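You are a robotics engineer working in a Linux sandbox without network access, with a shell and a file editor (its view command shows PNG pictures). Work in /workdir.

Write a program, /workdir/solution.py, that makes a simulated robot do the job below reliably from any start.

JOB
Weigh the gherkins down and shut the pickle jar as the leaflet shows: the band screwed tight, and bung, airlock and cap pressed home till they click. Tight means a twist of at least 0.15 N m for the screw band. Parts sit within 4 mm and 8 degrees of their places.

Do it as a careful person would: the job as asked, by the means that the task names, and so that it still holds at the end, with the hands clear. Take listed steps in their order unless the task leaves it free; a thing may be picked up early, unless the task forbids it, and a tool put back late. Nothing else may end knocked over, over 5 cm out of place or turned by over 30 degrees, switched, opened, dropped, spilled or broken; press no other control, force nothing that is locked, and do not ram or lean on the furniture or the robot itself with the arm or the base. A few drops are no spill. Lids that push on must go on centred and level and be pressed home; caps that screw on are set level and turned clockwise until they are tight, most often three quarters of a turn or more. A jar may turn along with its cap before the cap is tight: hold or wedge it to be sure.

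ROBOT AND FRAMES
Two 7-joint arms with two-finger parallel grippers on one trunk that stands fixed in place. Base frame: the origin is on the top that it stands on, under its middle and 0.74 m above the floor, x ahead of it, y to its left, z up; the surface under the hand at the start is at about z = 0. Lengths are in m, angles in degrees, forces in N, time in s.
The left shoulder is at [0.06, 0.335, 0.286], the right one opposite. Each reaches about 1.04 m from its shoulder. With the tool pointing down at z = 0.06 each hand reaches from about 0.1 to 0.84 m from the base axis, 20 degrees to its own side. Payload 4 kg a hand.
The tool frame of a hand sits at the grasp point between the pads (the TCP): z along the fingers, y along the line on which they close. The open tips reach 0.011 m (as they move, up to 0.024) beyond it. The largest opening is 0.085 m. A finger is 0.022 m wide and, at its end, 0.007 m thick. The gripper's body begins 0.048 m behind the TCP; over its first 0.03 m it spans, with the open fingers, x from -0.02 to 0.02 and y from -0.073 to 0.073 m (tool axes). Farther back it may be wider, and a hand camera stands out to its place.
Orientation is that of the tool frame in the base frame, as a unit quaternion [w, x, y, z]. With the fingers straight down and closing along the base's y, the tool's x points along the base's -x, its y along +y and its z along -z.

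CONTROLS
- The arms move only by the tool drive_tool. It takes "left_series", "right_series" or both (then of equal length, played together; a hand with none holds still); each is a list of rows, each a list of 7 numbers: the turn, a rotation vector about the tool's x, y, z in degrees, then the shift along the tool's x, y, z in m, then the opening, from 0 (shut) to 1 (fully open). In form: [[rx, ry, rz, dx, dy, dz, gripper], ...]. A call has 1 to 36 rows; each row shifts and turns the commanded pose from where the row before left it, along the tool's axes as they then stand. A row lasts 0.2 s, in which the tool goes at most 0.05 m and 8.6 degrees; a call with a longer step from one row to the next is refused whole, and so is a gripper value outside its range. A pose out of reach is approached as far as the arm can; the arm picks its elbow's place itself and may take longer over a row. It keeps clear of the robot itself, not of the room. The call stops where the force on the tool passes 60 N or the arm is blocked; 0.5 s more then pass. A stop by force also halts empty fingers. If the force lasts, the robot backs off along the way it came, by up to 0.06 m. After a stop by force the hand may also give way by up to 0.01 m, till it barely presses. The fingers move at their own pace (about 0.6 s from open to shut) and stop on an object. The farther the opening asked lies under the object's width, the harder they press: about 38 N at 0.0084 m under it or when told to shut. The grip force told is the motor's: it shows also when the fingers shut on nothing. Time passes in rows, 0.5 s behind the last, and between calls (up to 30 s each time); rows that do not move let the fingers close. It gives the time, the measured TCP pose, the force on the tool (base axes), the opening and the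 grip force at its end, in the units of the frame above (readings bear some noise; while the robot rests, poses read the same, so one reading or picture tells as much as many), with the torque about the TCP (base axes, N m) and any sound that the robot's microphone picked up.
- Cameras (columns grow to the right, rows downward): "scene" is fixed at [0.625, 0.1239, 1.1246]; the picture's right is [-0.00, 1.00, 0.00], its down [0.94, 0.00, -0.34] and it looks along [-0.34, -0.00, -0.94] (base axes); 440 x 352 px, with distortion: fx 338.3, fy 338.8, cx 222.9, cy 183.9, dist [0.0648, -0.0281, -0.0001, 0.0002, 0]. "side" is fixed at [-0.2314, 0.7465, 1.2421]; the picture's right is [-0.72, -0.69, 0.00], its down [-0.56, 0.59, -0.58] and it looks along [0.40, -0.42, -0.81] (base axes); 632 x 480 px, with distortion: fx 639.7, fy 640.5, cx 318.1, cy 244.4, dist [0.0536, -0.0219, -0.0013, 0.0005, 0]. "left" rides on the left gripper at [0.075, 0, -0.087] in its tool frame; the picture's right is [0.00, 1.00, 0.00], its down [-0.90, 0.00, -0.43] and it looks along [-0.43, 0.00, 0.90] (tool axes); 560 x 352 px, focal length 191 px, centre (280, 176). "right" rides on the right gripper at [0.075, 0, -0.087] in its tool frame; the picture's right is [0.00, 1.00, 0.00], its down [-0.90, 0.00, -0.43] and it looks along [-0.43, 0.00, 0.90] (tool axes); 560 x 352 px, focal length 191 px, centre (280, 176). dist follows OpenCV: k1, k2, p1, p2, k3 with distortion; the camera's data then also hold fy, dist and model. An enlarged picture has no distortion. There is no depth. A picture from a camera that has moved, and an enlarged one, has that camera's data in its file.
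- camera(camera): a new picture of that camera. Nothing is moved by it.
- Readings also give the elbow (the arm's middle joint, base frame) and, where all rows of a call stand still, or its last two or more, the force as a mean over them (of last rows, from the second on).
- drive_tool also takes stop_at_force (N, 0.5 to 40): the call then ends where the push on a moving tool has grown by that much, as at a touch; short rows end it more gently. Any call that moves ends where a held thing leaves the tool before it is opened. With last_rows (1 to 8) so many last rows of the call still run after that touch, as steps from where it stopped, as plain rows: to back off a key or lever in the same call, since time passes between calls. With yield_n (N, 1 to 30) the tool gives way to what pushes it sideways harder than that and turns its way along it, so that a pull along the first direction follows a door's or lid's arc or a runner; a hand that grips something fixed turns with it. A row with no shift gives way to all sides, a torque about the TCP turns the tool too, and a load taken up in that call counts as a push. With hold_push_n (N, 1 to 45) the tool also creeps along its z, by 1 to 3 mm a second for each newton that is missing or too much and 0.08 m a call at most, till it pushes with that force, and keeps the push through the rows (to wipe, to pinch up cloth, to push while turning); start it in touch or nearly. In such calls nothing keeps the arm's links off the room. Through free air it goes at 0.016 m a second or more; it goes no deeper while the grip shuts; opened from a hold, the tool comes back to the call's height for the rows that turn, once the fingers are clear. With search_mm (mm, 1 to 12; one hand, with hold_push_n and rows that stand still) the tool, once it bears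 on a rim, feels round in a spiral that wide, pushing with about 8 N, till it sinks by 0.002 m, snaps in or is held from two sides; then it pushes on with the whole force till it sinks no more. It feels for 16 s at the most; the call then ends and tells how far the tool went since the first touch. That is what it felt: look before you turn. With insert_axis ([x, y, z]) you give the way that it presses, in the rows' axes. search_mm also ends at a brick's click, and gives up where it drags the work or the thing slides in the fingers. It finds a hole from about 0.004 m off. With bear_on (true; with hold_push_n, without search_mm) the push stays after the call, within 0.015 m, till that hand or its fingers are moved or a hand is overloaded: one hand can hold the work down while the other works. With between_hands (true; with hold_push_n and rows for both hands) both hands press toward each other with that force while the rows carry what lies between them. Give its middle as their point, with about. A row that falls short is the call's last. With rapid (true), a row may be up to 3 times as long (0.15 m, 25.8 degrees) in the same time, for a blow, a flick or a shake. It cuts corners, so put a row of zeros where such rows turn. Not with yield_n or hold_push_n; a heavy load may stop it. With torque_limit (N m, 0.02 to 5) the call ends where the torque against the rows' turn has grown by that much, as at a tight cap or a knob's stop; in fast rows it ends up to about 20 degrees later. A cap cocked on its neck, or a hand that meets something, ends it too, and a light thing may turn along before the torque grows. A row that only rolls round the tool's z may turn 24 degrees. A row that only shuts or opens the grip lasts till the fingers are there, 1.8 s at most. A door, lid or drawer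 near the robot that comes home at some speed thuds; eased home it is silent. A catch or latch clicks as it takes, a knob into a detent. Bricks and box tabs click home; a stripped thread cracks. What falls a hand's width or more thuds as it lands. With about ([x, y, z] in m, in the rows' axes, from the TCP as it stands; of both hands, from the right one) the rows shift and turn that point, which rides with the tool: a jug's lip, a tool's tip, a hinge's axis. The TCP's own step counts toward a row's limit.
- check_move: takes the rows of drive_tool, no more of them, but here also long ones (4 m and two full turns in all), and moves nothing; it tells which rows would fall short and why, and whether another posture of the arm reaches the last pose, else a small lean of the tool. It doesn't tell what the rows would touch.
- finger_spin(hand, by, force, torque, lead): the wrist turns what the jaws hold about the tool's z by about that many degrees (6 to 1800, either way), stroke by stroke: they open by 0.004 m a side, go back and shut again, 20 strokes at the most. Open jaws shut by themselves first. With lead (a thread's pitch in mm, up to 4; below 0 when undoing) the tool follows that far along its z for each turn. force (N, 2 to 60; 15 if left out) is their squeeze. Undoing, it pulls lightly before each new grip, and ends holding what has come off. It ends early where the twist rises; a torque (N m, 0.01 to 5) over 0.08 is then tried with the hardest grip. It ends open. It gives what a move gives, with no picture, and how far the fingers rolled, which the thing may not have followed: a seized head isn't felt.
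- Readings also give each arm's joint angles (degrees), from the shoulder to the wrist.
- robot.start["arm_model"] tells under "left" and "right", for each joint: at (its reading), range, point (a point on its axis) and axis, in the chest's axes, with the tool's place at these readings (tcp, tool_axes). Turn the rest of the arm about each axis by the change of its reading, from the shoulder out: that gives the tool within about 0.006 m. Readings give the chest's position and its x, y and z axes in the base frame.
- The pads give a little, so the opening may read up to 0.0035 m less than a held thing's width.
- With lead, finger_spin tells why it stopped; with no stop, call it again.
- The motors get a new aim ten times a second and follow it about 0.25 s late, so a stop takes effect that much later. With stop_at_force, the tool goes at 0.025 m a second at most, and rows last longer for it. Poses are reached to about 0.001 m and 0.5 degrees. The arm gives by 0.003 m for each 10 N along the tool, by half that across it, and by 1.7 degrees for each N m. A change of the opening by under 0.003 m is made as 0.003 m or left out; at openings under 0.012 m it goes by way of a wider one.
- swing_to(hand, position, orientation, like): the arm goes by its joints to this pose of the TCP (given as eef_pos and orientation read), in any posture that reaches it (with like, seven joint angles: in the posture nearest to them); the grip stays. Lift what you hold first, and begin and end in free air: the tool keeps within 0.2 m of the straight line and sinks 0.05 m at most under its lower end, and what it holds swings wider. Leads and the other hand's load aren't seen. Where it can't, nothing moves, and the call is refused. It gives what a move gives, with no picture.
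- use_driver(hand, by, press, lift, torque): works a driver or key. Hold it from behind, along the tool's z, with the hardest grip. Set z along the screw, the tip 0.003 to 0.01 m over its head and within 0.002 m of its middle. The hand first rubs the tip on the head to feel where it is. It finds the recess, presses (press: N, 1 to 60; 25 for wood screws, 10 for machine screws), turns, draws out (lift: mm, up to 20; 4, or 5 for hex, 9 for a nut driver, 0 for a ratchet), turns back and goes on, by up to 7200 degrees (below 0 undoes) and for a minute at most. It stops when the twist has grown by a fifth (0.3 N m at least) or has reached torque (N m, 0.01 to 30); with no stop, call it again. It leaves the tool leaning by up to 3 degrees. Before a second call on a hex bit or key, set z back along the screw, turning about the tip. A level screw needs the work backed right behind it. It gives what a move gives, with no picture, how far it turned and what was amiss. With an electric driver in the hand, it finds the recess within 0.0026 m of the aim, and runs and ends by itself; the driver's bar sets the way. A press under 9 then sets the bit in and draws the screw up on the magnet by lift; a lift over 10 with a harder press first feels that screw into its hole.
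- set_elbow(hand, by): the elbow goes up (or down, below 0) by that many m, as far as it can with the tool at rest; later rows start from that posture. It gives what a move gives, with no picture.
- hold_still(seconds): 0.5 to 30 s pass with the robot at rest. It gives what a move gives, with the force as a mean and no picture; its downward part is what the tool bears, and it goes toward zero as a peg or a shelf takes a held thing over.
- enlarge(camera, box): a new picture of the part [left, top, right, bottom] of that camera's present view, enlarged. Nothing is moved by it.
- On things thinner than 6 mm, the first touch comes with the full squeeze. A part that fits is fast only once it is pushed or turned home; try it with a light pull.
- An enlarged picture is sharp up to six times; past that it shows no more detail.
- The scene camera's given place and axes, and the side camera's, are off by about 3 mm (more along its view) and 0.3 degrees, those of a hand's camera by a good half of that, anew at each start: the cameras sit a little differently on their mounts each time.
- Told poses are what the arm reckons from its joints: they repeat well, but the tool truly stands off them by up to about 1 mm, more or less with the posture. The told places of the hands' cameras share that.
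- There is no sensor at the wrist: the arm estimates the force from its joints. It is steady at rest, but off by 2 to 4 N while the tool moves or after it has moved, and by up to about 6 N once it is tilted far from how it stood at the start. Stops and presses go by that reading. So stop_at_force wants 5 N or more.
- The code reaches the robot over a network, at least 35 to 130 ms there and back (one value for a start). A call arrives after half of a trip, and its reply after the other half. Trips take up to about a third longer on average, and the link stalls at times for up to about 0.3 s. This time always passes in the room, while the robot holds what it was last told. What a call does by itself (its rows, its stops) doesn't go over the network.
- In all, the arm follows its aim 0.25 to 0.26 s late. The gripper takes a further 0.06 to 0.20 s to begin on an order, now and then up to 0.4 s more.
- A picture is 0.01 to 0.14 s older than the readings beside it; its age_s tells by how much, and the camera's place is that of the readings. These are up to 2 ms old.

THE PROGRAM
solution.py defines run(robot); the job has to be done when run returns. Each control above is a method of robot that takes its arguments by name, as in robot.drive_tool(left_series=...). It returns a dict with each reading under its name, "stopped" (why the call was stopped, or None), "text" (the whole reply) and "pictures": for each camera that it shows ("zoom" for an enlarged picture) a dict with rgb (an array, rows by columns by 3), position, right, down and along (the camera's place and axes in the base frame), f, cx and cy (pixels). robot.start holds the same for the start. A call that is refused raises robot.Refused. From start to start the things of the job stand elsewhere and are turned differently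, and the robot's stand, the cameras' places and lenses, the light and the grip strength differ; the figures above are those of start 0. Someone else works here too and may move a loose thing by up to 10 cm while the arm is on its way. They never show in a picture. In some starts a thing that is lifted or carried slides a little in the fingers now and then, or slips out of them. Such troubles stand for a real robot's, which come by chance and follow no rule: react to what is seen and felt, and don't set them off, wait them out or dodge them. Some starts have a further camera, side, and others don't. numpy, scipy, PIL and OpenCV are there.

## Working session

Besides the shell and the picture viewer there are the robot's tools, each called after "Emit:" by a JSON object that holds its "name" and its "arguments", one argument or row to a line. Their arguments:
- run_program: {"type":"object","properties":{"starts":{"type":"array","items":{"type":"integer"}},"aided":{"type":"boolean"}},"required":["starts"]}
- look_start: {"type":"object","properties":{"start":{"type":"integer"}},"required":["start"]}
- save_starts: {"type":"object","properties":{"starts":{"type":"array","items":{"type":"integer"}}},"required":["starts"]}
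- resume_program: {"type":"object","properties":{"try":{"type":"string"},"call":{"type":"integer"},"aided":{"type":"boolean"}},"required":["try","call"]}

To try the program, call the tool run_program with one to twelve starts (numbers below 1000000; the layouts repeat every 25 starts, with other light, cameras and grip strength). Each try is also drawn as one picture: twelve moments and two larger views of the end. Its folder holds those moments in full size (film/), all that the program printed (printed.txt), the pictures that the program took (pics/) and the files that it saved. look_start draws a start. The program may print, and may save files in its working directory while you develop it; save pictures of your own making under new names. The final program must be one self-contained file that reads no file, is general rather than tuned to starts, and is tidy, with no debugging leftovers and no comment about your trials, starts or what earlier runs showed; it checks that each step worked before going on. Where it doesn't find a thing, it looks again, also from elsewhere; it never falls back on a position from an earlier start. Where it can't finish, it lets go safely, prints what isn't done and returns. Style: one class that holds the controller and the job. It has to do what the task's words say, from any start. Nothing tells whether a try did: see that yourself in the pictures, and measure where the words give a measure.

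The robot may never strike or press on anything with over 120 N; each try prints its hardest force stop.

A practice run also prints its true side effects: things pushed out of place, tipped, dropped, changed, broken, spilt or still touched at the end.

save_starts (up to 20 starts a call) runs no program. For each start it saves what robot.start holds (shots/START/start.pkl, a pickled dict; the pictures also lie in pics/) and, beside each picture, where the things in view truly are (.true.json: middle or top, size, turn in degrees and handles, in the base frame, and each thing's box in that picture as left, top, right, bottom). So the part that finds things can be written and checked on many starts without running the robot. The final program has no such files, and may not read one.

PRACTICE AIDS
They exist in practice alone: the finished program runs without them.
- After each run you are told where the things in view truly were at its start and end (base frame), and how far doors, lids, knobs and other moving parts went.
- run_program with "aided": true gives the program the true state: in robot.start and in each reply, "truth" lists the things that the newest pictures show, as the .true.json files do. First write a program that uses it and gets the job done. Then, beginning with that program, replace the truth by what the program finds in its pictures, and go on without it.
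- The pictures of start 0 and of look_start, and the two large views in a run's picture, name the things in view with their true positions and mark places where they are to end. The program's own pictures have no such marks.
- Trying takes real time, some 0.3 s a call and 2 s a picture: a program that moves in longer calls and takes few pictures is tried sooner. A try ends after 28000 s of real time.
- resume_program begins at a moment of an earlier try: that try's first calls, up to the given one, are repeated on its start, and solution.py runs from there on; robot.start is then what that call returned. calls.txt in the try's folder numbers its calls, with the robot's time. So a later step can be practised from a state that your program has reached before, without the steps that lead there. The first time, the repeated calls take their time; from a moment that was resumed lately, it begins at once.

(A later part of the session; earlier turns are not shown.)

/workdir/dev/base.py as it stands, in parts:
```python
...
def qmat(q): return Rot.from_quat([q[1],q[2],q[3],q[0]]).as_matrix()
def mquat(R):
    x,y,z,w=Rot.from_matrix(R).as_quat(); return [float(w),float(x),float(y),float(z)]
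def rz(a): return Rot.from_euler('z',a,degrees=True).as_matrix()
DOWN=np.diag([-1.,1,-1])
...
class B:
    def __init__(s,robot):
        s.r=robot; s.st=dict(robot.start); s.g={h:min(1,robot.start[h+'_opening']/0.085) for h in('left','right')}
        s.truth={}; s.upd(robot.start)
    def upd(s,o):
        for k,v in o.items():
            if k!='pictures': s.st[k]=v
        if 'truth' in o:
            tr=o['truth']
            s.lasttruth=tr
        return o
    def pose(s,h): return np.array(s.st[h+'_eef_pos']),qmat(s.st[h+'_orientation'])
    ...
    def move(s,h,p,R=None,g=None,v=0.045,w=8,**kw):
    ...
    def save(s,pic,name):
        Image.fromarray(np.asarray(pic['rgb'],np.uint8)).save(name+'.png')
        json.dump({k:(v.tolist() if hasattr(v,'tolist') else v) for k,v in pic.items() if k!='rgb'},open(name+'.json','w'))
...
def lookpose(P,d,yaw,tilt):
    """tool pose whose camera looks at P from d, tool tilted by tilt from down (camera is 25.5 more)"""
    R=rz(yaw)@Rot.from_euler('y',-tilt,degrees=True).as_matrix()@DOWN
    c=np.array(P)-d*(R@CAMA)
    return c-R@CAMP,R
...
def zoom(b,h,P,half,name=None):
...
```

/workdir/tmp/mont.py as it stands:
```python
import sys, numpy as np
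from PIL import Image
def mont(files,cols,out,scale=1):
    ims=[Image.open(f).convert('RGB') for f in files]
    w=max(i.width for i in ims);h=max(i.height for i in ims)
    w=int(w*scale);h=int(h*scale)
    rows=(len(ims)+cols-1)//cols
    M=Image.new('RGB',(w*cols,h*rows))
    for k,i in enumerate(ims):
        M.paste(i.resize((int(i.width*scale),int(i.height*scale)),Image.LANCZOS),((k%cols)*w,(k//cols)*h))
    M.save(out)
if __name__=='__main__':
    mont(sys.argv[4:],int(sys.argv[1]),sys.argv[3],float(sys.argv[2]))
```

```bash
cd /workdir/runs/005_start0; python3 ../../tmp/mont.py 3 1.15 ../../tmp/m1.png pickle*.png jar*.png screw*.png rubber_seal*.png pressing*.png airlock_holder*.png;  python3 ../../tmp/mont.py 3 1.15 ../../tmp/m2.png airlock_cup*.png marble*.png rubber_bung*.png airlock_float*.png airlock_cap*.png; ls *.png; awk '{print}' printed.txt | cut -c1-90 | head -60
```

```text
airlock_cap_0.png
airlock_cap_1.png
airlock_cup_0.png
airlock_cup_1.png
airlock_cup_2.png
airlock_float_0.png
airlock_float_1.png
airlock_holder_0.png
film.png
jar_lid_0.png
jar_lid_1.png
marble_weight_0.png
marble_weight_1.png
marble_weight_2.png
pickle_jar_0.png
pickle_jar_1.png
pressing_grid_0.png
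pressing_grid_1.png
rubber_bung_0.png
rubber_bung_1.png
rubber_seal_0.png
rubber_seal_1.png
screw_band_0.png
screw_band_1.png
move right [0.3759 0.0254 0.354 ] err [ 0.   0.  -0.1] 0.0 None [0.0, -0.5, -0.1] 0.0851 [
move right [0.3702 0.1    0.3342] err [-0.3 -0.5  0.1] 0.25 None [-1.1, -0.3, 1.2] 0.0851 
move right [0.3702 0.1    0.3342] err [ 0.9  0.  -0.4] 0.36 None [-1.3, -0.3, 0.8] 0.0851 
move right [0.3711 0.1    0.3338] err [-0.1  0.2  0.1] 0.0 None [-1.3, -0.2, 0.7] 0.0851 [
move right [0.2726 0.1    0.3005] err [-0.   0.2 -0.1] 0.24 None [0.9, -1.5, -0.6] 0.0851 
move right [0.2726 0.1    0.3005] err [-0.7  0.4 -0.5] 0.45 None [0.8, -1.5, -0.3] 0.0851 
move right [0.2719 0.1004 0.3   ] err [ 0.3 -0.2  0.1] 0.0 None [0.6, -1.4, -0.4] 0.0851 [
move right [ 0.2965 -0.0195  0.28  ] err [-0.1  0.4  0. ] 0.48 None [-0.3, -1.8, 0.4] 0.08
move right [ 0.2965 -0.0195  0.1841] err [ 1.1  0.6 76. ] 0.44 None [0.0, -2.0, 0.8] 0.085
move right [ 0.2976 -0.0189  0.28  ] err [0.5 0.1 0.3] 0.0 None [-0.5, -1.6, -0.6] 0.0851 
move right [ 0.5092 -0.124   0.28  ] err [-1.9 -0.8 -1.4] 0.54 None [-1.1, 0.4, -0.7] 0.08
move right [ 0.5092 -0.124   0.1522] err [1.7 0.4 0.5] 0.22 None [-1.1, -0.7, 0.4] 0.0851 
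move right [ 0.5109 -0.1236  0.28  ] err [-0.8 -0.9 -9.3] 0.16 None [-0.9, 0.3, -0.6] 0.08
move right [ 0.479  -0.0177  0.28  ] err [ 25.1 -88.5  -8.6] 85.34 None [0.1, -0.9, 0.2] 0
move right [ 0.479  -0.0177  0.1079] err [ 21.9 -81.2 148.4] 77.36 None [-0.7, -1.7, 0.5] 
move right [ 0.5009 -0.0989  0.28  ] err [  2.1  -2.5 -11.6] 0.83 None [-1.2, -0.5, -1.0] 
move right [ 0.3892 -0.322   0.28  ] err [-0.3 -0.1  0.7] 0.47 None [-1.7, 0.6, -0.4] 0.08
move right [ 0.3892 -0.322   0.1622] err [-0.   1.   0.1] 0.42 None [-2.1, -0.4, 0.5] 0.08
move right [ 0.3892 -0.321   0.28  ] err [-0.6 -0.4  0.7] 0.25 None [-1.4, 0.7, -0.2] 0.08
move right [ 0.2708 -0.322   0.28  ] err [ 0.9 -0.2 -0.4] 0.54 None [1.4, -1.9, -0.1] 0.08
move right [ 0.2708 -0.322   0.1349] err [ 0.7  0.5 97.9] 0.24 None [0.5, -1.5, 0.2] 0.085
move right [ 0.2715 -0.3215  0.28  ] err [-0.2  0.   0.4] 0.25 None [-0.3, -1.2, -1.9] 0.0
move right [ 0.1922 -0.144   0.28  ] err [ 0.4  0.2 -0.3] 0.17 None [-0.6, -1.9, 0.5] 0.08
move right [ 0.1922 -0.144   0.1412] err [0.2 0.9 0.5] 0.44 None [-0.9, -1.0, -0.2] 0.0851
move right [ 0.1924 -0.1431  0.28  ] err [-1.1 -1.  -0.3] 0.74 None [-0.8, 0.0, -0.3] 0.08
move right [ 0.1294 -0.144   0.28  ] err [ 1.   0.3 -0.3] 0.41 None [0.0, -0.4, -0.1] 0.08
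move right [ 0.1294 -0.144   0.1406] err [-0.2 -1.  -0.1] 0.53 None [-0.8, -1.0, -0.6] 0.0
move right [ 0.3 -0.3  0.3] err [-0.7 -1.   0.4] 0.6 None [-1.4, -0.1, -1.0] 0.0851 []
move left [0.502  0.5419 0.3053] err [ 0.   0.  -0.1] 0.0 None [0.1, 0.2, 0.1] 0.0851 []
move left [0.2332 0.29   0.28  ] err [0.7 0.8 0.1] 0.33 None [0.1, 1.2, 0.5] 0.0851 []
move left [0.2332 0.29   0.1272] err [-1.1 -0.3 -0.1] 0.63 None [-1.1, 1.1, 0.3] 0.0851 []
move left [0.2321 0.2897 0.28  ] err [-0.5 -1.1  0.5] 0.74 None [-1.8, 1.0, 0.1] 0.0851 []
move left [0.268 0.29  0.28 ] err [-20.9   1.1  -0.1] 100.67 None [-1.8, 1.1, -0.3] 0.0851
move left [0.268  0.29   0.1108] err [-21.7   1.6 167.3] 99.9 None [-1.1, 1.8, 0.2] 0.0851
move left [0.2463 0.2916 0.28  ] err [ 0.   0.7 -0.7] 0.0 None [-1.5, 1.6, 0.1] 0.0851 []
move left [0.4222 0.485  0.28  ] err [ 0.1 -1.4  0.3] 0.28 None [-0.9, -0.5, 1.0] 0.0851 [
move left [0.4222 0.485  0.1072] err [ 0.2  1.4 -0.9] 0.22 None [-0.3, 0.8, 1.2] 0.0851 []
move left [0.4224 0.4864 0.28  ] err [-0.8 -0.5  0.9] 0.58 None [-0.2, 0.7, 0.1] 0.0851 []
move left [0.327 0.485 0.28 ] err [-0.5 -0.2 -0.9] 0.55 None [1.3, -1.3, 0.3] 0.0851 []
move left [0.327  0.485  0.1108] err [ 0.   0.6 38.8] 0.12 None [0.6, -1.6, 1.2] 0.0851 []
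move left [0.327  0.4856 0.28  ] err [-0.6 -0.2  0.3] 0.29 None [-0.2, 0.1, -0.7] 0.0851 [
move left [0.392 0.55  0.28 ] err [ 1.7  0.7 -0.7] 0.3 None [-0.5, 0.2, 0.9] 0.0851 []
move left [0.392  0.55   0.1108] err [-0.9 -0.   0.1] 0.33 None [0.1, 0.0, 0.1] 0.0851 []
move left [0.3911 0.55   0.28  ] err [-1.3 -0.3  0.7] 0.49 None [0.1, 1.1, 0.7] 0.0851 []
move left [0.5522 0.323  0.28  ] err [-5.9  9.   0.8] 4.03 None [-0.7, 0.7, 0.6] 0.0851 []
move left [0.5522 0.323  0.1052] err [ -4.2   9.  131.4] 4.0 None [-1.8, 0.7, 0.3] 0.0851 
move left [0.548 0.332 0.28 ] err [-0.9  0.1  0.1] 0.22 None [-0.6, 1.2, 0.1] 0.0851 []
move left [0.457 0.323 0.28 ] err [0.2 0.2 1.3] 0.27 None [1.4, -0.1, 0.2] 0.0851 []
move left [0.457  0.323  0.1088] err [-0.5  0.  -0.8] 0.24 None [-0.1, 0.1, 0.8] 0.0851 []
move left [0.4565 0.323  0.28  ] err [-0.2 -0.4  0.3] 0.21 None [0.9, 0.8, -0.2] 0.0851 []
move left [0.4998 0.3841 0.28  ] err [ 1.1  0.5 -0.8] 0.46 None [0.8, 0.4, 0.8] 0.0851 []
move left [0.4998 0.3841 0.1088] err [ 0.7 -0.2  0. ] 0.42 None [0.5, 1.8, 1.5] 0.0851 []
move left [0.5005 0.3839 0.28  ] err [-0.4 -1.   0.5] 0.49 None [0.5, 0.9, -0.7] 0.0851 []
move left [0.4602 0.27   0.28  ] err [ 5.5 17.7  0. ] 11.94 None [0.2, 0.7, 0.5] 0.0851 []
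move left [0.4602 0.27   0.0992] err [  4.6  18.3 168.9] 11.61 None [0.2, 1.4, 1.8] 0.0851
move left [0.4648 0.2883 0.28  ] err [ 0.1 -0.3  0.4] 0.16 None [-1.6, 1.8, -0.2] 0.0851 [
move left [0.5152 0.158  0.28  ] err [-49.3 128.9   0. ] 11.61 None [-1.9, 1.4, 0.3] 0.085
move left [0.5152 0.158  0.1002] err [-48.7 127.6 175.9] 11.67 None [-1.6, 1.5, 0.5] 0.085
move left [0.4665 0.2856 0.28  ] err [-0.1 -0.2 -0.5] 0.16 None [-1.5, 1.4, 0.1] 0.0851 []
move left [0.468  0.2046 0.28  ] err [0.6 1.  0. ] 0.26 None [-0.2, 0.3, 0.6] 0.0851 []
```

View /workdir/tmp/m1.png

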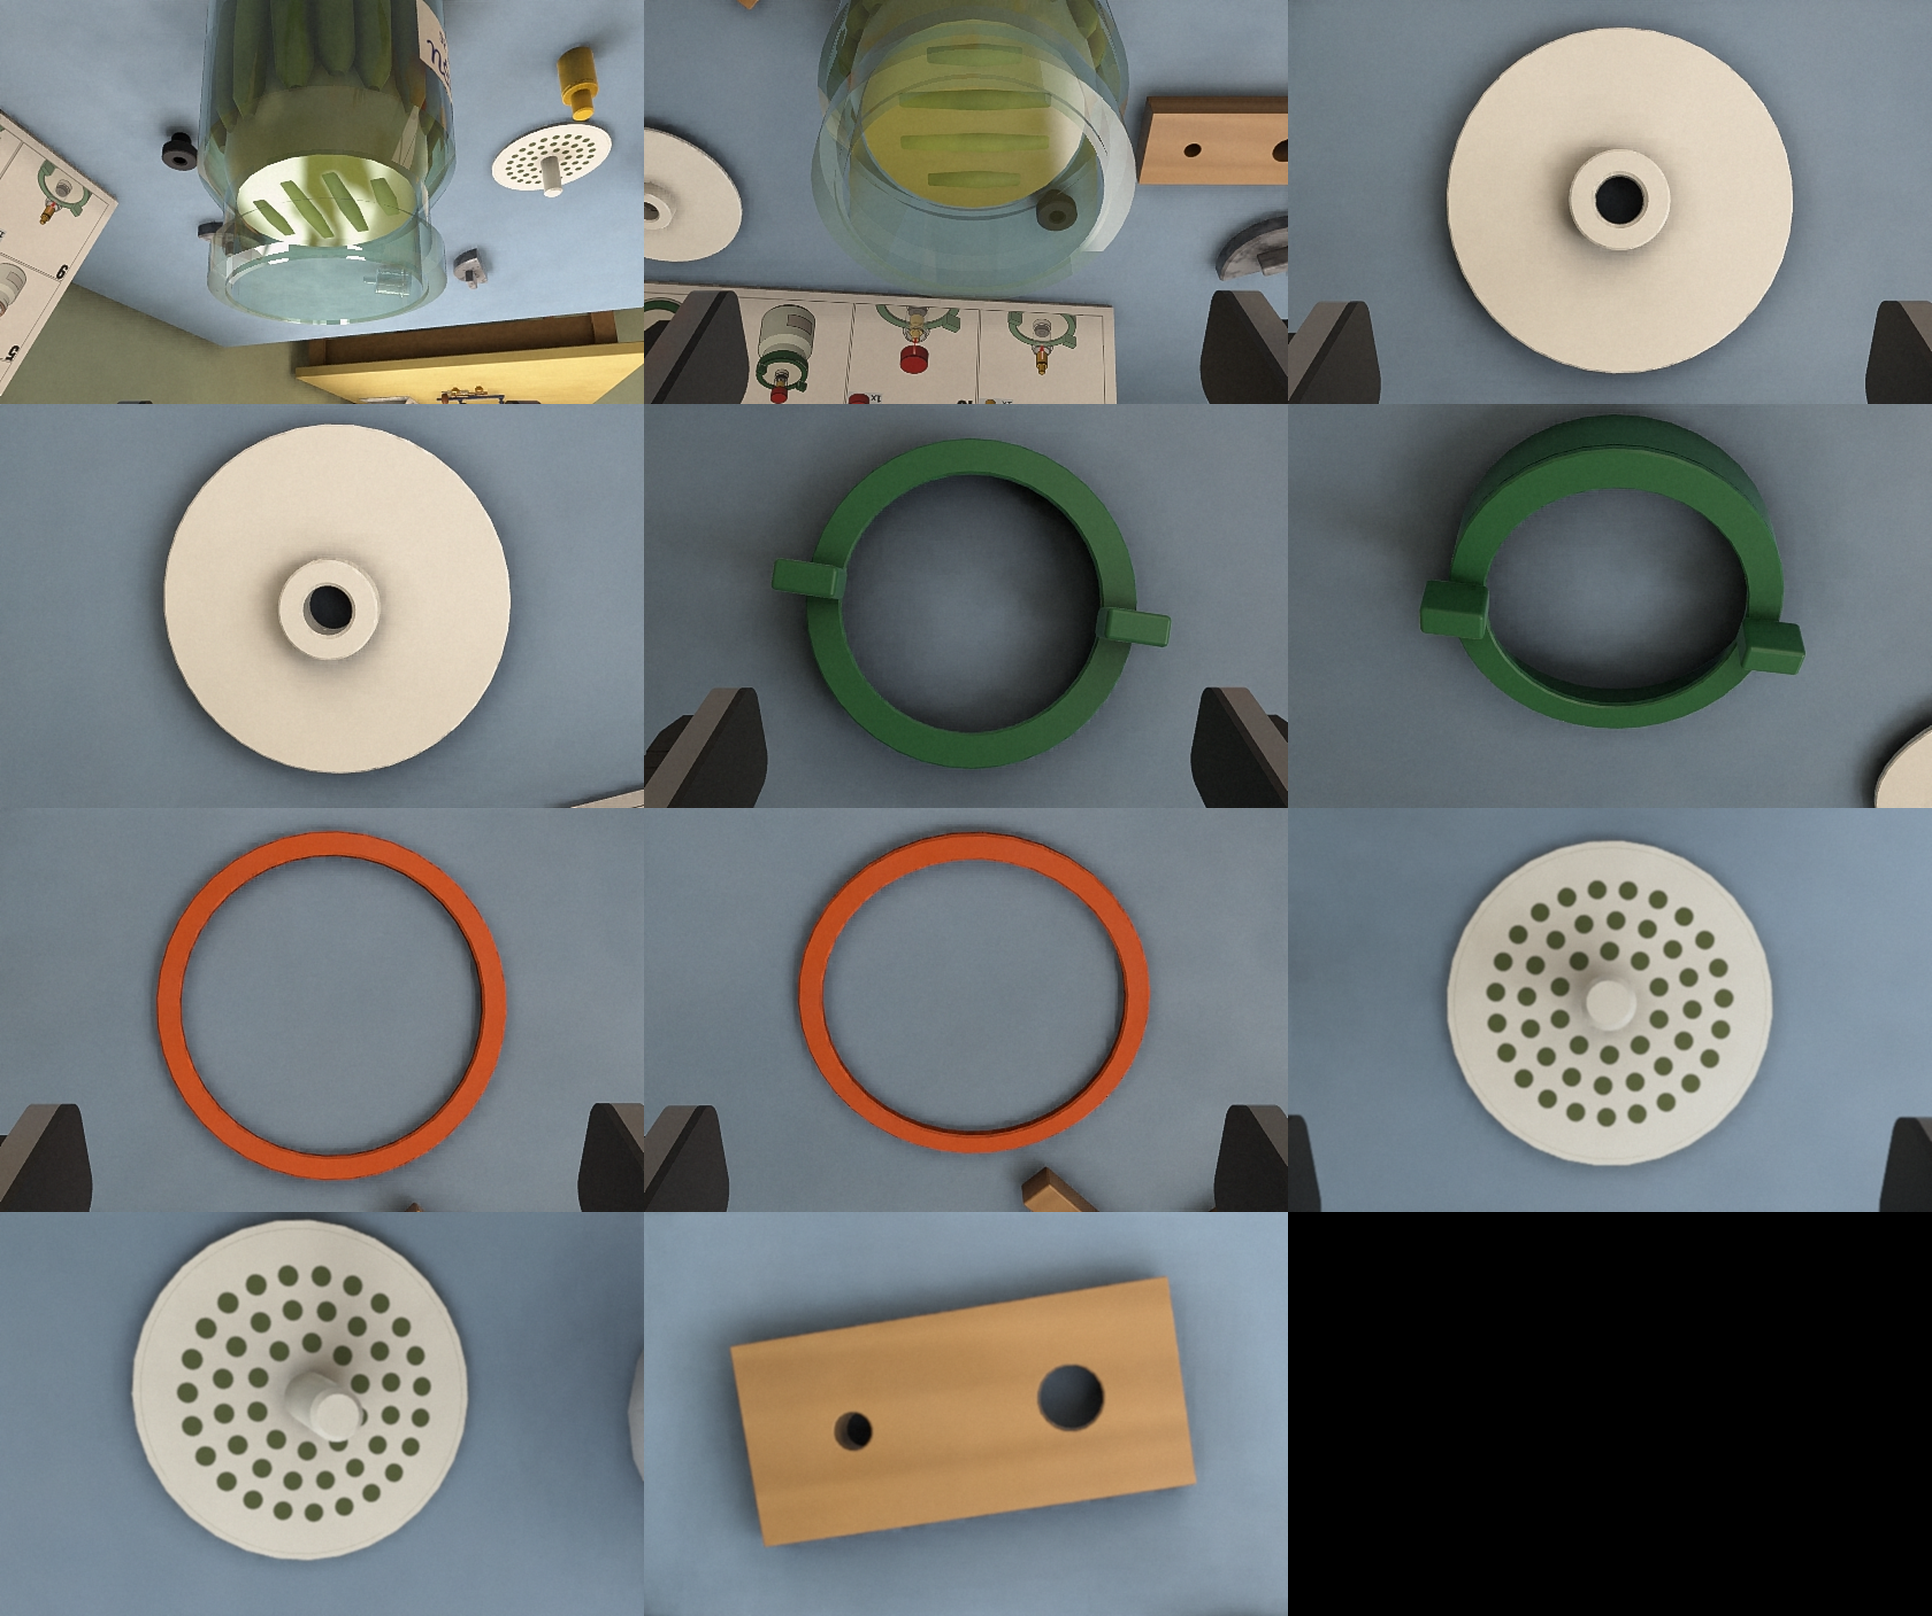

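View /workdir/tmp/m2.png

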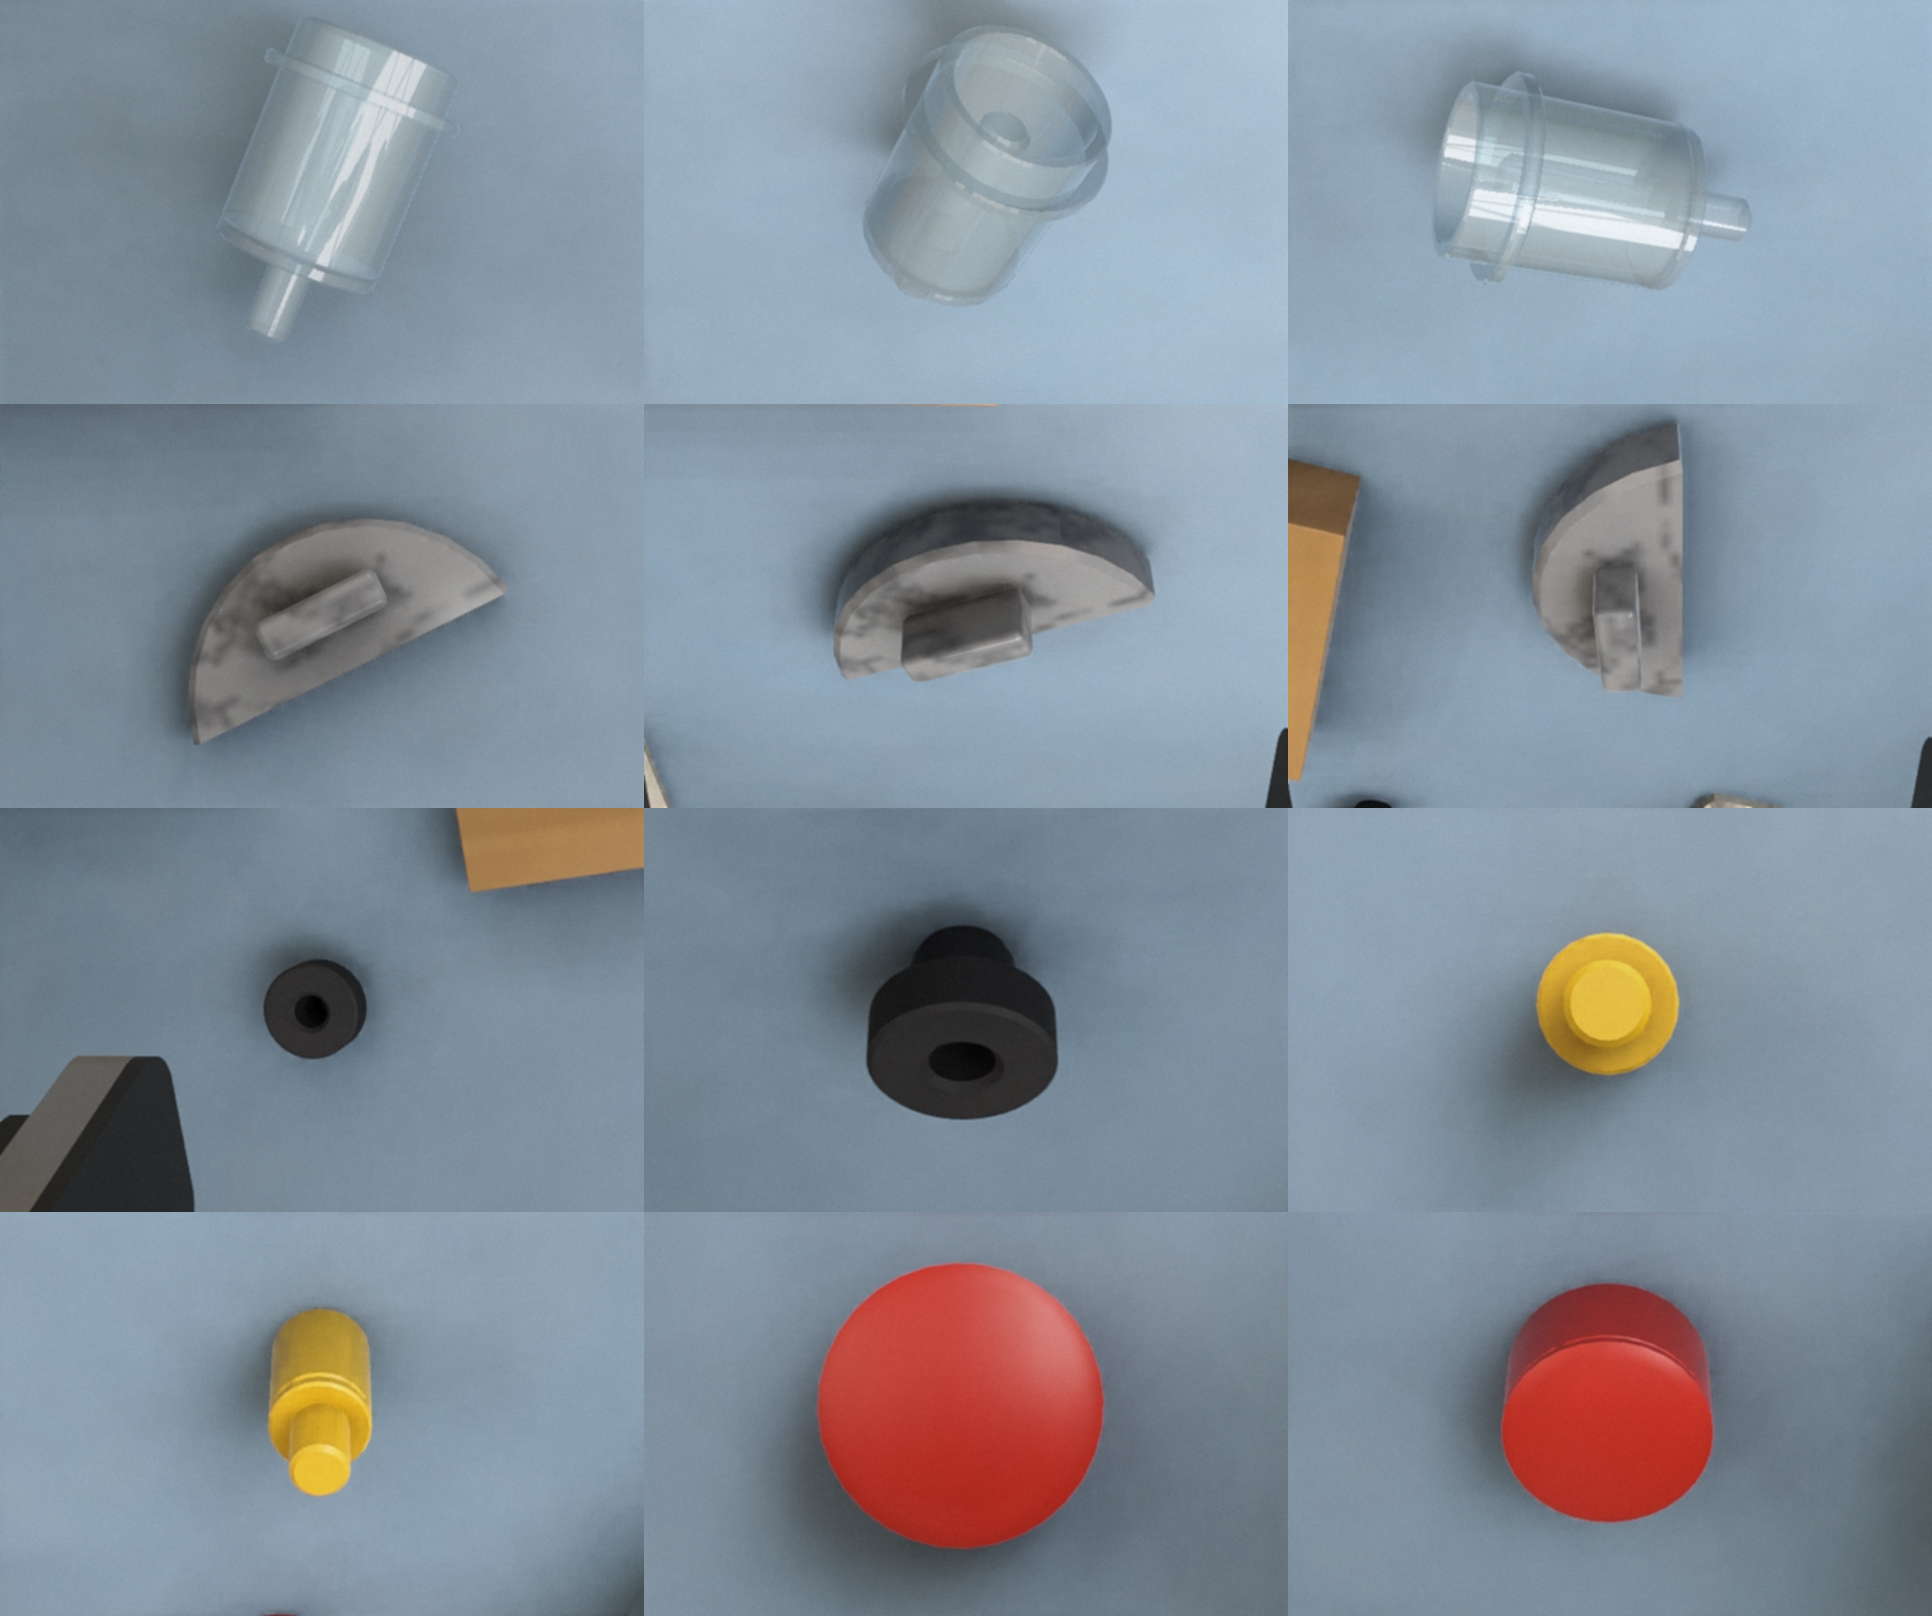

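```bash
cd /workdir; cat >> dev/base.py <<'E'
class Kin:
    def __init__(s,start,h):
        m=start['arm_model'][h]
        C=np.array(start['chest axes'],float).T; c=np.array(start['chest position'],float)
        s.q0=np.array(m['at'],float); s.lim=np.array(m['range'],float)
        s.P=np.array(m['point'])@C.T+c; A=np.array(m['axis'])@C.T; s.A=A/np.linalg.norm(A,axis=1)[:,None]
        s.t=C@np.array(m['tcp'])+c; s.R=C@np.array(m['tool_axes']).T
    def fk(s,q):
        R=np.eye(3);t=np.zeros(3);Ps=[];As=[]
        for i in range(7):
            Ps.append(R@s.P[i]+t);As.append(R@s.A[i])
            r=cv2.Rodrigues(s.A[i]*np.radians(q[i]-s.q0[i]))[0]
            t=t+R@(s.P[i]-r@s.P[i]);R=R@r
        return R@s.t+t,R@s.R,np.array(Ps),np.array(As)
    def ik(s,p,R,q,n=60,pref=0.3):
        q=np.array(q,float)
        for it in range(n):
            t,Q,P,A=s.fk(q)
            e=np.r_[p-t,0.3*cv2.Rodrigues(R@Q.T)[0].ravel()]
            J=np.vstack([np.cross(A,t-P).T,0.3*A.T])
            Ji=J.T@np.linalg.inv(J@J.T+1e-4*np.eye(6))
            z=np.zeros(7); z[2]=-np.radians(q[2])*pref*(it<n-8)
            d=Ji@e+z-Ji@(J@z)
            m=np.abs(d).max()
            if m>0.4:d*=0.4/m
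            q=np.clip(q+np.degrees(d),s.lim[:,0]+2,s.lim[:,1]-2)
            if m<2e-4:break
        return q,np.linalg.norm(e)
E
python3 - <<'E'
exec(open('dev/base.py').read())
np.set_printoptions(precision=3,suppress=True,linewidth=150)
for s in range(20):
    d=pickle.load(open(f'shots/{s}/start.pkl','rb'))
    out=[]
    for h in('left','right'):
        p=d['pictures'][h];R=qmat(d[h+'_orientation']);t=np.array(d[h+'_eef_pos'])
        out+=[np.round(R.T@(p['position']-t)*1000,1),np.round(R.T@p['along'],4),p['f'],d[h+'_joint angles']]
    print(s,*out)
d=pickle.load(open('shots/0/start.pkl','rb'))
for h in('left','right'):
    K=Kin(d,h)
    t,R,P,A=K.fk(np.zeros(7));print(h,t,R,P,A,sep='\n')
    for p in([0.34,0,0.25],[0.5,0.04,0.25],[0.2,0.2,0.02]):
        q,e=K.ik(np.array(p),DOWN,[0,20,0,90,0,70,90]);print(p,q,e)
E
```

```text
0 [ 74.7  -0.  -87.8] [-0.431  0.001  0.902] 191.2 [2.0, 29.7, 47.7, 75.2, -21.6, 84.2, -136.0] [ 76.4  -0.4 -87.4] [-0.43   0.001  0.903] 191.2 [49.2, 22.4, 1.5, 69.6, -0.5, 87.9, 132.2]
1 [ 75.    0.3 -88. ] [-0.43  -0.001  0.903] 191.2 [131.4, -43.5, 70.4, 103.4, 40.5, 93.2, 115.2] [ 75.2  -1.4 -87.8] [-0.43   0.     0.903] 191.2 [15.7, 9.4, -24.4, 87.6, 3.9, 83.8, 139.7]
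2 [ 75.3  -0.2 -87.8] [-0.431  0.001  0.902] 191.2 [21.4, 11.3, -20.3, 88.2, 4.1, 81.3, 138.1] [ 75.7   0.5 -87.7] [-0.43   0.002  0.903] 191.2 [-44.0, 20.9, -84.9, 84.6, 20.9, 93.2, 140.8]
3 [ 75.3   0.2 -87.9] [-0.429  0.     0.903] 191.2 [-24.4, 20.9, -46.0, 87.7, 15.3, 77.8, 157.1] [ 74.   -0.  -87.7] [-0.43   0.001  0.903] 191.2 [0.1, 21.5, -41.0, 80.8, 14.0, 82.8, 139.2]
4 [ 75.4  -0.3 -87.7] [-0.429  0.     0.903] 191.2 [-8.8, 15.8, -39.8, 92.4, 10.3, 75.6, 147.4] [ 75.2   0.9 -87.6] [-0.43   0.     0.903] 191.2 [-23.5, 19.1, -63.5, 81.2, 17.0, 90.0, 141.3]
5 [ 75.5   0.  -87.6] [-0.431 -0.001  0.903] 191.2 [27.3, -0.1, -1.9, 89.6, 0.0, 90.5, 150.8] [ 74.8   0.8 -87.7] [-0.431 -0.002  0.902] 191.2 [33.9, 9.8, -4.6, 77.9, 0.8, 92.3, 141.6]
6 [ 75.2   0.3 -87.7] [-0.43   0.     0.903] 191.2 [-11.9, 13.1, -39.9, 92.1, 8.6, 77.9, 151.0] [ 74.3  -0.1 -87.8] [-0.43   0.001  0.903] 191.2 [16.0, 9.7, -24.2, 88.3, 3.8, 83.1, 139.5]
7 [ 75.1  -0.  -87.6] [-0.43   0.001  0.903] 191.2 [132.4, -39.0, 69.6, 93.3, 36.7, 100.1, 119.3] [ 74.7  -0.9 -87.9] [-0.43   0.     0.903] 191.2 [15.3, 8.3, -23.8, 85.9, 3.3, 86.5, 140.9]
8 [ 75.   -0.2 -87.7] [-0.429  0.001  0.903] 191.2 [-18.1, 23.1, -61.4, 86.9, 20.3, 82.1, 135.9] [ 75.4   1.6 -87.9] [-0.429  0.001  0.903] 191.2 [13.4, 2.6, -18.8, 86.7, 0.9, 90.7, 147.9]
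9 [ 75.2   0.2 -87.6] [-0.432  0.001  0.902] 191.2 [61.1, -5.9, 31.3, 94.5, 3.0, 90.7, 150.1] [ 74.3  -0.3 -87.4] [-0.431  0.     0.902] 191.2 [34.5, 15.1, -9.5, 82.4, 2.5, 82.7, 136.1]
10 [ 75.   -0.4 -87.6] [-0.429  0.001  0.903] 191.2 [12.0, 20.7, -25.6, 80.0, 8.9, 81.3, 142.5] [ 75.7   0.  -87.7] [-0.429  0.002  0.903] 191.2 [-41.4, 33.9, -83.5, 83.9, 33.8, 91.4, 140.1]
11 [ 74.9  -0.1 -87.6] [-0.43  -0.     0.903] 191.2 [25.2, 0.4, -4.3, 94.6, 0.0, 85.0, 150.4] [ 74.8  -0.8 -87.8] [-0.429 -0.     0.903] 191.2 [10.8, 5.9, -25.6, 83.4, 2.6, 91.3, 143.8]
12 [ 74.9  -0.1 -87.6] [-0.431 -0.001  0.902] 191.2 [26.4, 38.0, -13.3, 45.1, 8.2, 97.6, 144.2] [ 75.7   0.3 -87.4] [-0.431 -0.001  0.902] 191.2 [114.5, -26.7, 70.1, 91.4, 25.2, 97.5, 136.9]
13 [ 74.8   0.2 -87.4] [-0.43   0.001  0.902] 191.2 [-11.5, 11.8, -38.9, 87.7, 7.5, 83.0, 152.3] [ 75.6   0.1 -87.6] [-0.43   0.002  0.903] 191.2 [18.7, 9.5, -21.6, 85.6, 3.5, 85.4, 139.8]
14 [ 74.5  -0.3 -87.7] [-0.43   0.001  0.903] 191.2 [-33.8, 25.6, -78.6, 91.6, 25.3, 83.5, 133.4] [ 76.5  -0.3 -87.7] [-0.431  0.001  0.902] 191.2 [1.6, 20.8, -36.6, 86.2, 12.6, 77.1, 140.9]
15 [ 75.2  -0.1 -87.8] [-0.431  0.     0.903] 191.2 [22.3, -0.4, -6.5, 92.4, 0.0, 87.8, 151.4] [ 74.   -0.7 -87.5] [-0.43  -0.001  0.903] 191.2 [-6.0, 17.8, -43.2, 79.8, 12.1, 87.0, 143.5]
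16 [ 75.2  -0.5 -87.6] [-0.432 -0.     0.902] 191.2 [26.3, 37.9, -13.2, 45.0, 8.2, 97.7, 144.3] [ 75.6   0.3 -87.8] [-0.43  -0.001  0.903] 191.2 [112.1, -39.6, 75.5, 101.0, 38.1, 90.5, 139.6]
17 [ 75.    0.1 -87.4] [-0.431 -0.001  0.902] 191.2 [-4.1, 5.6, -21.3, 93.8, 2.1, 81.0, 162.6] [ 74.9  -0.7 -87.7] [-0.431 -0.     0.902] 191.2 [27.3, 11.2, -14.1, 80.4, 2.7, 88.8, 138.8]
18 [ 75.2  -0.1 -87.8] [-0.43  -0.     0.903] 191.2 [22.9, -0.7, -5.6, 90.5, -0.1, 90.2, 151.5] [ 73.9   0.2 -87.8] [-0.43   0.     0.903] 191.2 [15.7, 9.1, -24.1, 87.7, 3.8, 84.1, 140.3]
19 [ 74.8  -0.1 -87.6] [-0.429  0.002  0.903] 191.2 [4.1, 7.9, 35.0, 87.2, -4.5, 86.4, -149.0] [ 76.3  -0.4 -87.7] [-0.43   0.001  0.903] 191.2 [29.5, 32.1, -22.6, 55.5, 11.9, 94.3, 131.9]
left
[0.06  0.329 1.33 ]
[[-1. -0. -0.]
 [ 0. -1. -0.]
 [-0. -0.  1.]]
[[0.06  0.33  0.157]
 [0.06  0.335 0.286]
 [0.06  0.342 0.496]
 [0.06  0.335 0.706]
 [0.06  0.329 0.915]
 [0.06  0.329 1.021]
 [0.06  0.329 1.188]]
[[ 0.  0. -1.]
 [ 0.  1.  0.]
 [-0. -0.  1.]
 [ 0.  1.  0.]
 [-0. -0.  1.]
 [ 0.  1.  0.]
 [-0. -0.  1.]]
[0.34, 0, 0.25] [ 49.469  19.88   -0.051  92.958   0.021  67.172 130.455] 1.9075110645427686e-08
[0.5, 0.04, 0.25] [ 33.205  32.113  -0.055  73.148   0.032  74.749 146.72 ] 1.048896635812228e-08
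[0.2, 0.2, 0.02] [ 43.756  28.849   1.656 143.     18.685  -2.491 119.009] 0.12737598662117303
right
[ 0.06  -0.329  1.33 ]
[[-1. -0.  0.]
 [ 0. -1.  0.]
 [ 0.  0.  1.]]
[[ 0.06  -0.33   0.157]
 [ 0.06  -0.335  0.286]
 [ 0.06  -0.342  0.496]
 [ 0.06  -0.335  0.707]
 [ 0.06  -0.329  0.915]
 [ 0.06  -0.329  1.021]
 [ 0.06  -0.329  1.188]]
[[ 0.  0.  1.]
 [ 0.  1.  0.]
 [-0.  0. -1.]
 [ 0.  1. -0.]
 [-0. -0. -1.]
 [ 0.  1. -0.]
 [-0. -0. -1.]]
[0.34, 0, 0.25] [ 49.477  19.877  -0.051  92.935   0.022  67.18  130.496] 1.9047465812777682e-08
[0.5, 0.04, 0.25] [ 39.913  39.048  -0.054  60.651   0.038  80.293 140.067] 9.692781721114777e-09
[0.2, 0.2, 0.02] [ 74.955  50.771  -0.208  84.247   0.232  44.975 104.78 ] 3.592595987609496e-08
```

```bash
cd /workdir; cat >> dev/base.py <<'E'
def best_q(K,p,R,h):
    sh=K.P[1]; az=np.degrees(np.arctan2(p[1]-sh[1],p[0]-sh[0]))*K.A[0][2]
    best=None
    for q7 in(-120,0,120):
        for q5,q6 in((0,60),(80,60),(-80,60),(0,-60)):
            q,e=K.ik(np.array(p),R,[az,25,0,85,q5,q6,q7],n=40)
            c=e*1e4+abs(q[4])*0.3+abs(q[2])+max(0,abs(q[6])-140)
            if best is None or c<best[0]: best=(c,q,e)
    return best[1],best[2]
def swing(b,h,p,R):
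    K=Kin(b.r.start0 if hasattr(b.r,'start0') else b.start,h)
    q,e=best_q(K,p,R,h)
    try:
        o=b.upd(b.r.swing_to(hand=h,position=[float(v) for v in p],orientation=mquat(R),like=[float(v) for v in q]))
        print('swing',h,np.round(p,3),np.round(q),round(e,4),'->',b.st[h+'_joint angles'],o['stopped'],b.st['t'])
        return True
    except b.r.Refused as ex:
        print('swing refused',np.round(q),e,ex); return False
E
sed -i 's/s.r=robot; s.st=dict(robot.start);/s.r=robot; s.start=robot.start; s.st=dict(robot.start);/' dev/base.py
cat dev/base.py > solution.py; cat >> solution.py <<'E'
def run(robot):
    b=B(robot)
    swing(b,'right',[0.3,-0.35,0.3],DOWN)
    J=np.array([0.34,0.1,0.175])
    def view(h,P,d,yaw,tilt,shots):
        p,R=lookpose(P,d,yaw,tilt)
        p0,_=b.pose(h)
        b.move(h,[p0[0],p0[1],max(p0[2],0.3)])
        swing(b,h,[p[0],p[1],max(p[2],0.3)],R); b.move(h,p,R)
        for Q,half,name in shots:
            pic=zoom(b,h,Q,half,name)
        pp,RR=b.pose(h); print('cam',RR.T@(pic['position']-pp),RR.T@pic['along'],RR.T@pic['right'])
    e=rz(-110)@np.array([0,1,0.])
    view('left',J,0.22,-110,64.5,[(J-[0,0,0.03],0.06,'j0'),(J+0.05*e-[0,0,0.01],0.02,'j1'),(J-0.05*e-[0,0,0.01],0.02,'j2'),(J-[0,0,0.09],0.11,'j3')])
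    view('left',J,0.2,-90,-25.5,[(J,0.07,'j4'),(J+[0.05,0,0],0.02,'j5')])
    view('left',J,0.2,-90,15,[(J,0.07,'j6'),(J+[0.05,0,0],0.02,'j7')])
    b.move('left',[0.35,0.4,0.33])
    L=np.array([0.479,-0.124,0.013])
    view('right',L,0.25,100,45,[(L,0.04,'j8')])
E
```

```text
(no output)
```

Emit:
{"name": "run_program", "arguments": {
  "starts": [0],
  "aided": true
}}

```text
start 0: the program crashed; ended at 0 s after 0 calls; force stops 0; side effects: none; picture: runs/006_start0/film.png
truly, at the start (base frame, m): pressing grid middle [0.203, 0.29, 0.018], turned 108.0 degrees; marble weight middle [0.522, 0.323, 0.016], turned -157.0 degrees; marble weight middle [0.287, 0.504, 0.016], turned 6.0 degrees; rubber seal middle [0.162, -0.144, 0.002], turned 178.0 degrees; jar lid middle [0.479, -0.124, 0.013], turned 178.0 degrees; airlock float middle [0.194, 0.18, 0.022], turned 2.0 degrees; screw band middle [0.359, -0.322, 0.023], turned -98.0 degrees; rubber bung middle [0.485, 0.158, 0.011], turned -22.0 degrees; airlock cup middle [0.392, 0.485, 0.018], turned -101.0 degrees; airlock cap middle [0.184, 0.085, 0.012], turned -88.0 degrees; pickle jar middle [0.34, 0.1, 0.088], turned -90.0 degrees; seal holder middle [0.285, -0.07, 0.006], turned -45.0 degrees; leaflet middle [0.68, -0.001, 0.133], turned -94.0 degrees; airlock holder middle [0.43, 0.27, 0.01], turned -90.0 degrees
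truly, at the end (base frame, m): pressing grid middle [0.203, 0.29, 0.018], turned 108.0 degrees; marble weight middle [0.522, 0.323, 0.016], turned -157.0 degrees; marble weight middle [0.287, 0.504, 0.016], turned 6.0 degrees; rubber seal middle [0.162, -0.144, 0.002], turned 178.0 degrees; jar lid middle [0.479, -0.124, 0.013], turned 178.0 degrees; airlock float middle [0.194, 0.18, 0.022], turned 2.0 degrees; screw band middle [0.359, -0.322, 0.023], turned -98.0 degrees; rubber bung middle [0.485, 0.158, 0.011], turned -22.0 degrees; airlock cup middle [0.392, 0.485, 0.018], turned -101.0 degrees; airlock cap middle [0.184, 0.085, 0.012], turned -88.0 degrees; pickle jar middle [0.34, 0.1, 0.088], turned -90.0 degrees; seal holder middle [0.285, -0.07, 0.006], turned -45.0 degrees; leaflet middle [0.68, -0.001, 0.133], turned -94.0 degrees; airlock holder middle [0.43, 0.27, 0.01], turned -90.0 degrees
Traceback (most recent call last):
  File "solution.py", line 116, in run
    swing(b,'right',[0.3,-0.35,0.3],DOWN)
    ~~~~~^^^^^^^^^^^^^^^^^^^^^^^^^^^^^^^^
  File "solution.py", line 106, in swing
    K=Kin(b.r.start0 if hasattr(b.r,'start0') else b.start,h)
  File "solution.py", line 70, in __init__
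    m=start['arm_model'][h]
      ~~~~~^^^^^^^^^^^^^
TypeError: 'function' object is not subscriptable
```

```bash
cd /workdir; sed -i "s/Kin(b.r.start0 if hasattr(b.r,'start0') else b.start,h)/Kin(b.start,h)/" dev/base.py solution.py
```

```text
(no output)
```

Emit:
{"name": "run_program", "arguments": {
  "starts": [0],
  "aided": true
}}

```text
start 0: the program ran to its end; ended at 51 s after 23 calls; force stops 0; side effects: none; picture: runs/007_start0/film.png
truly, at the start (base frame, m): pressing grid middle [0.203, 0.29, 0.018], turned 108.0 degrees; marble weight middle [0.522, 0.323, 0.016], turned -157.0 degrees; marble weight middle [0.287, 0.504, 0.016], turned 6.0 degrees; rubber seal middle [0.162, -0.144, 0.002], turned 178.0 degrees; jar lid middle [0.479, -0.124, 0.013], turned 178.0 degrees; airlock float middle [0.194, 0.18, 0.022], turned 2.0 degrees; screw band middle [0.359, -0.322, 0.023], turned -98.0 degrees; rubber bung middle [0.485, 0.158, 0.011], turned -22.0 degrees; airlock cup middle [0.392, 0.485, 0.018], turned -101.0 degrees; airlock cap middle [0.184, 0.085, 0.012], turned -88.0 degrees; pickle jar middle [0.34, 0.1, 0.088], turned -90.0 degrees; seal holder middle [0.285, -0.07, 0.006], turned -45.0 degrees; leaflet middle [0.68, -0.001, 0.133], turned -94.0 degrees; airlock holder middle [0.43, 0.27, 0.01], turned -90.0 degrees
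truly, at the end (base frame, m): pressing grid middle [0.203, 0.29, 0.018], turned 108.0 degrees; marble weight middle [0.522, 0.323, 0.016], turned -157.0 degrees; marble weight middle [0.287, 0.504, 0.016], turned 6.0 degrees; rubber seal middle [0.162, -0.144, 0.002], turned 178.0 degrees; jar lid middle [0.479, -0.124, 0.013], turned 178.0 degrees; airlock float middle [0.194, 0.18, 0.022], turned 2.0 degrees; screw band middle [0.359, -0.322, 0.023], turned -98.0 degrees; rubber bung middle [0.485, 0.158, 0.011], turned -22.0 degrees; airlock cup middle [0.392, 0.485, 0.018], turned -101.0 degrees; airlock cap middle [0.184, 0.085, 0.012], turned -88.0 degrees; seal holder middle [0.285, -0.07, 0.006], turned -45.0 degrees; leaflet middle [0.68, -0.001, 0.133], turned -94.0 degrees; airlock holder middle [0.43, 0.27, 0.01], turned -90.0 degrees; pickle jar middle [0.34, 0.1, 0.088], turned -90.0 degrees
swing right [ 0.3  -0.35  0.3 ] [  -9.   -8.   -3.  115.   -0.   73. -173.] 0.0061 -> [-9.2, -8.1, -3.4, 115.3, -0.6, 72.6, -173.6] None 16.2
move left [0.502  0.5419 0.3053] err [0. 0. 0.] 0.0 None [0.0, 0.0, 0.2] 0.0851 []
swing left [0.377 0.203 0.3  ] [-18.  30.   0. 104. -45.  96. -35.] 0.0 -> [-18.2, 29.8, 0.1, 104.2, -45.4, 96.0, -34.7] None 23.0
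move left [0.3773 0.2026 0.2052] err [-0.1 -0.7  0.2] 0.42 None [-0.3, 2.1, 0.5] 0.0851 []
cam [ 7.40219435e-02  3.64706989e-05 -8.78090573e-02] [-0.42497532  0.00161729  0.90521368] [ 1.03010646e-05  1.00000754e+00 -1.78280608e-03]
move left [0.3772 0.2019 0.3   ] err [-1.  -0.5  0.6] 0.57 None [-1.4, 0.1, -0.5] 0.0851 []
swing left [0.34 0.07 0.3 ] [  54.   25.    0.   81.   15.   95. -146.] 0.0 -> [55.5, 25.3, 1.6, 80.8, 14.1, 94.8, -145.4] None 32.9
move left [0.34   0.0698 0.2642] err [ 0.1  0.1 -0.4] 0.26 None [-1.1, -0.7, 0.3] 0.0851 []
cam [ 0.07529716  0.00032089 -0.08781557] [-0.43329999  0.00140779  0.90125454] [ 1.81470202e-03  1.00000580e+00 -6.86920277e-04]
move left [0.3401 0.0699 0.3   ] err [0.  0.2 0.7] 0.36 None [-0.9, -0.9, 0.1] 0.0851 []
swing left [0.34  0.135 0.3  ] [  22.    1.   -0.  109.  -15.   65. -106.] 0.0 -> [28.1, 0.8, 6.2, 109.3, -15.5, 65.1, -105.9] None 37.8
move left [0.34   0.1349 0.2625] err [ 0.  -0.1  0.3] 0.22 None [0.5, -0.4, 0.8] 0.0851 []
cam [ 0.07490887  0.00024851 -0.08766539] [-0.43125947  0.00292671  0.90222336] [ 0.00278981  0.9999943  -0.00191678]
move left [0.35 0.4  0.33] err [-2.2  0.5 -0.8] 0.23 None [0.3, 0.6, -0.3] 0.0851 []
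move right [ 0.3004 -0.3499  0.3   ] err [ 0.   0.  -0.2] 0.11 None [0.0, -0.7, -0.4] 0.0851 []
swing right [ 0.5   -0.243  0.3  ] [-15.  30.  -0.  85. -40.  89. -55.] 0.0 -> [-16.0, 29.9, -1.4, 84.9, -39.2, 88.2, -55.9] None 49.0
move right [ 0.5    -0.2433  0.088 ] err [-0.   0.8  0.1] 0.33 None [-0.7, -1.4, -0.5] 0.0851 []
cam [ 0.07570663  0.00106278 -0.08730977] [-0.42831958  0.00099862  0.90363319] [ 1.80483040e-03  1.00003191e+00 -2.19961827e-04]
```

```bash
cd /workdir/runs/007_start0; python3 - <<'E'
from PIL import Image
M=Image.new('RGB',(672*3,422*3))
for k in range(9):
    M.paste(Image.open(f'j{k}.png').rotate(180).resize((672,422),Image.LANCZOS),((k%3)*672,(k//3)*422))
M.save('../../tmp/m1.png')
E
```

```text
(no output)
```

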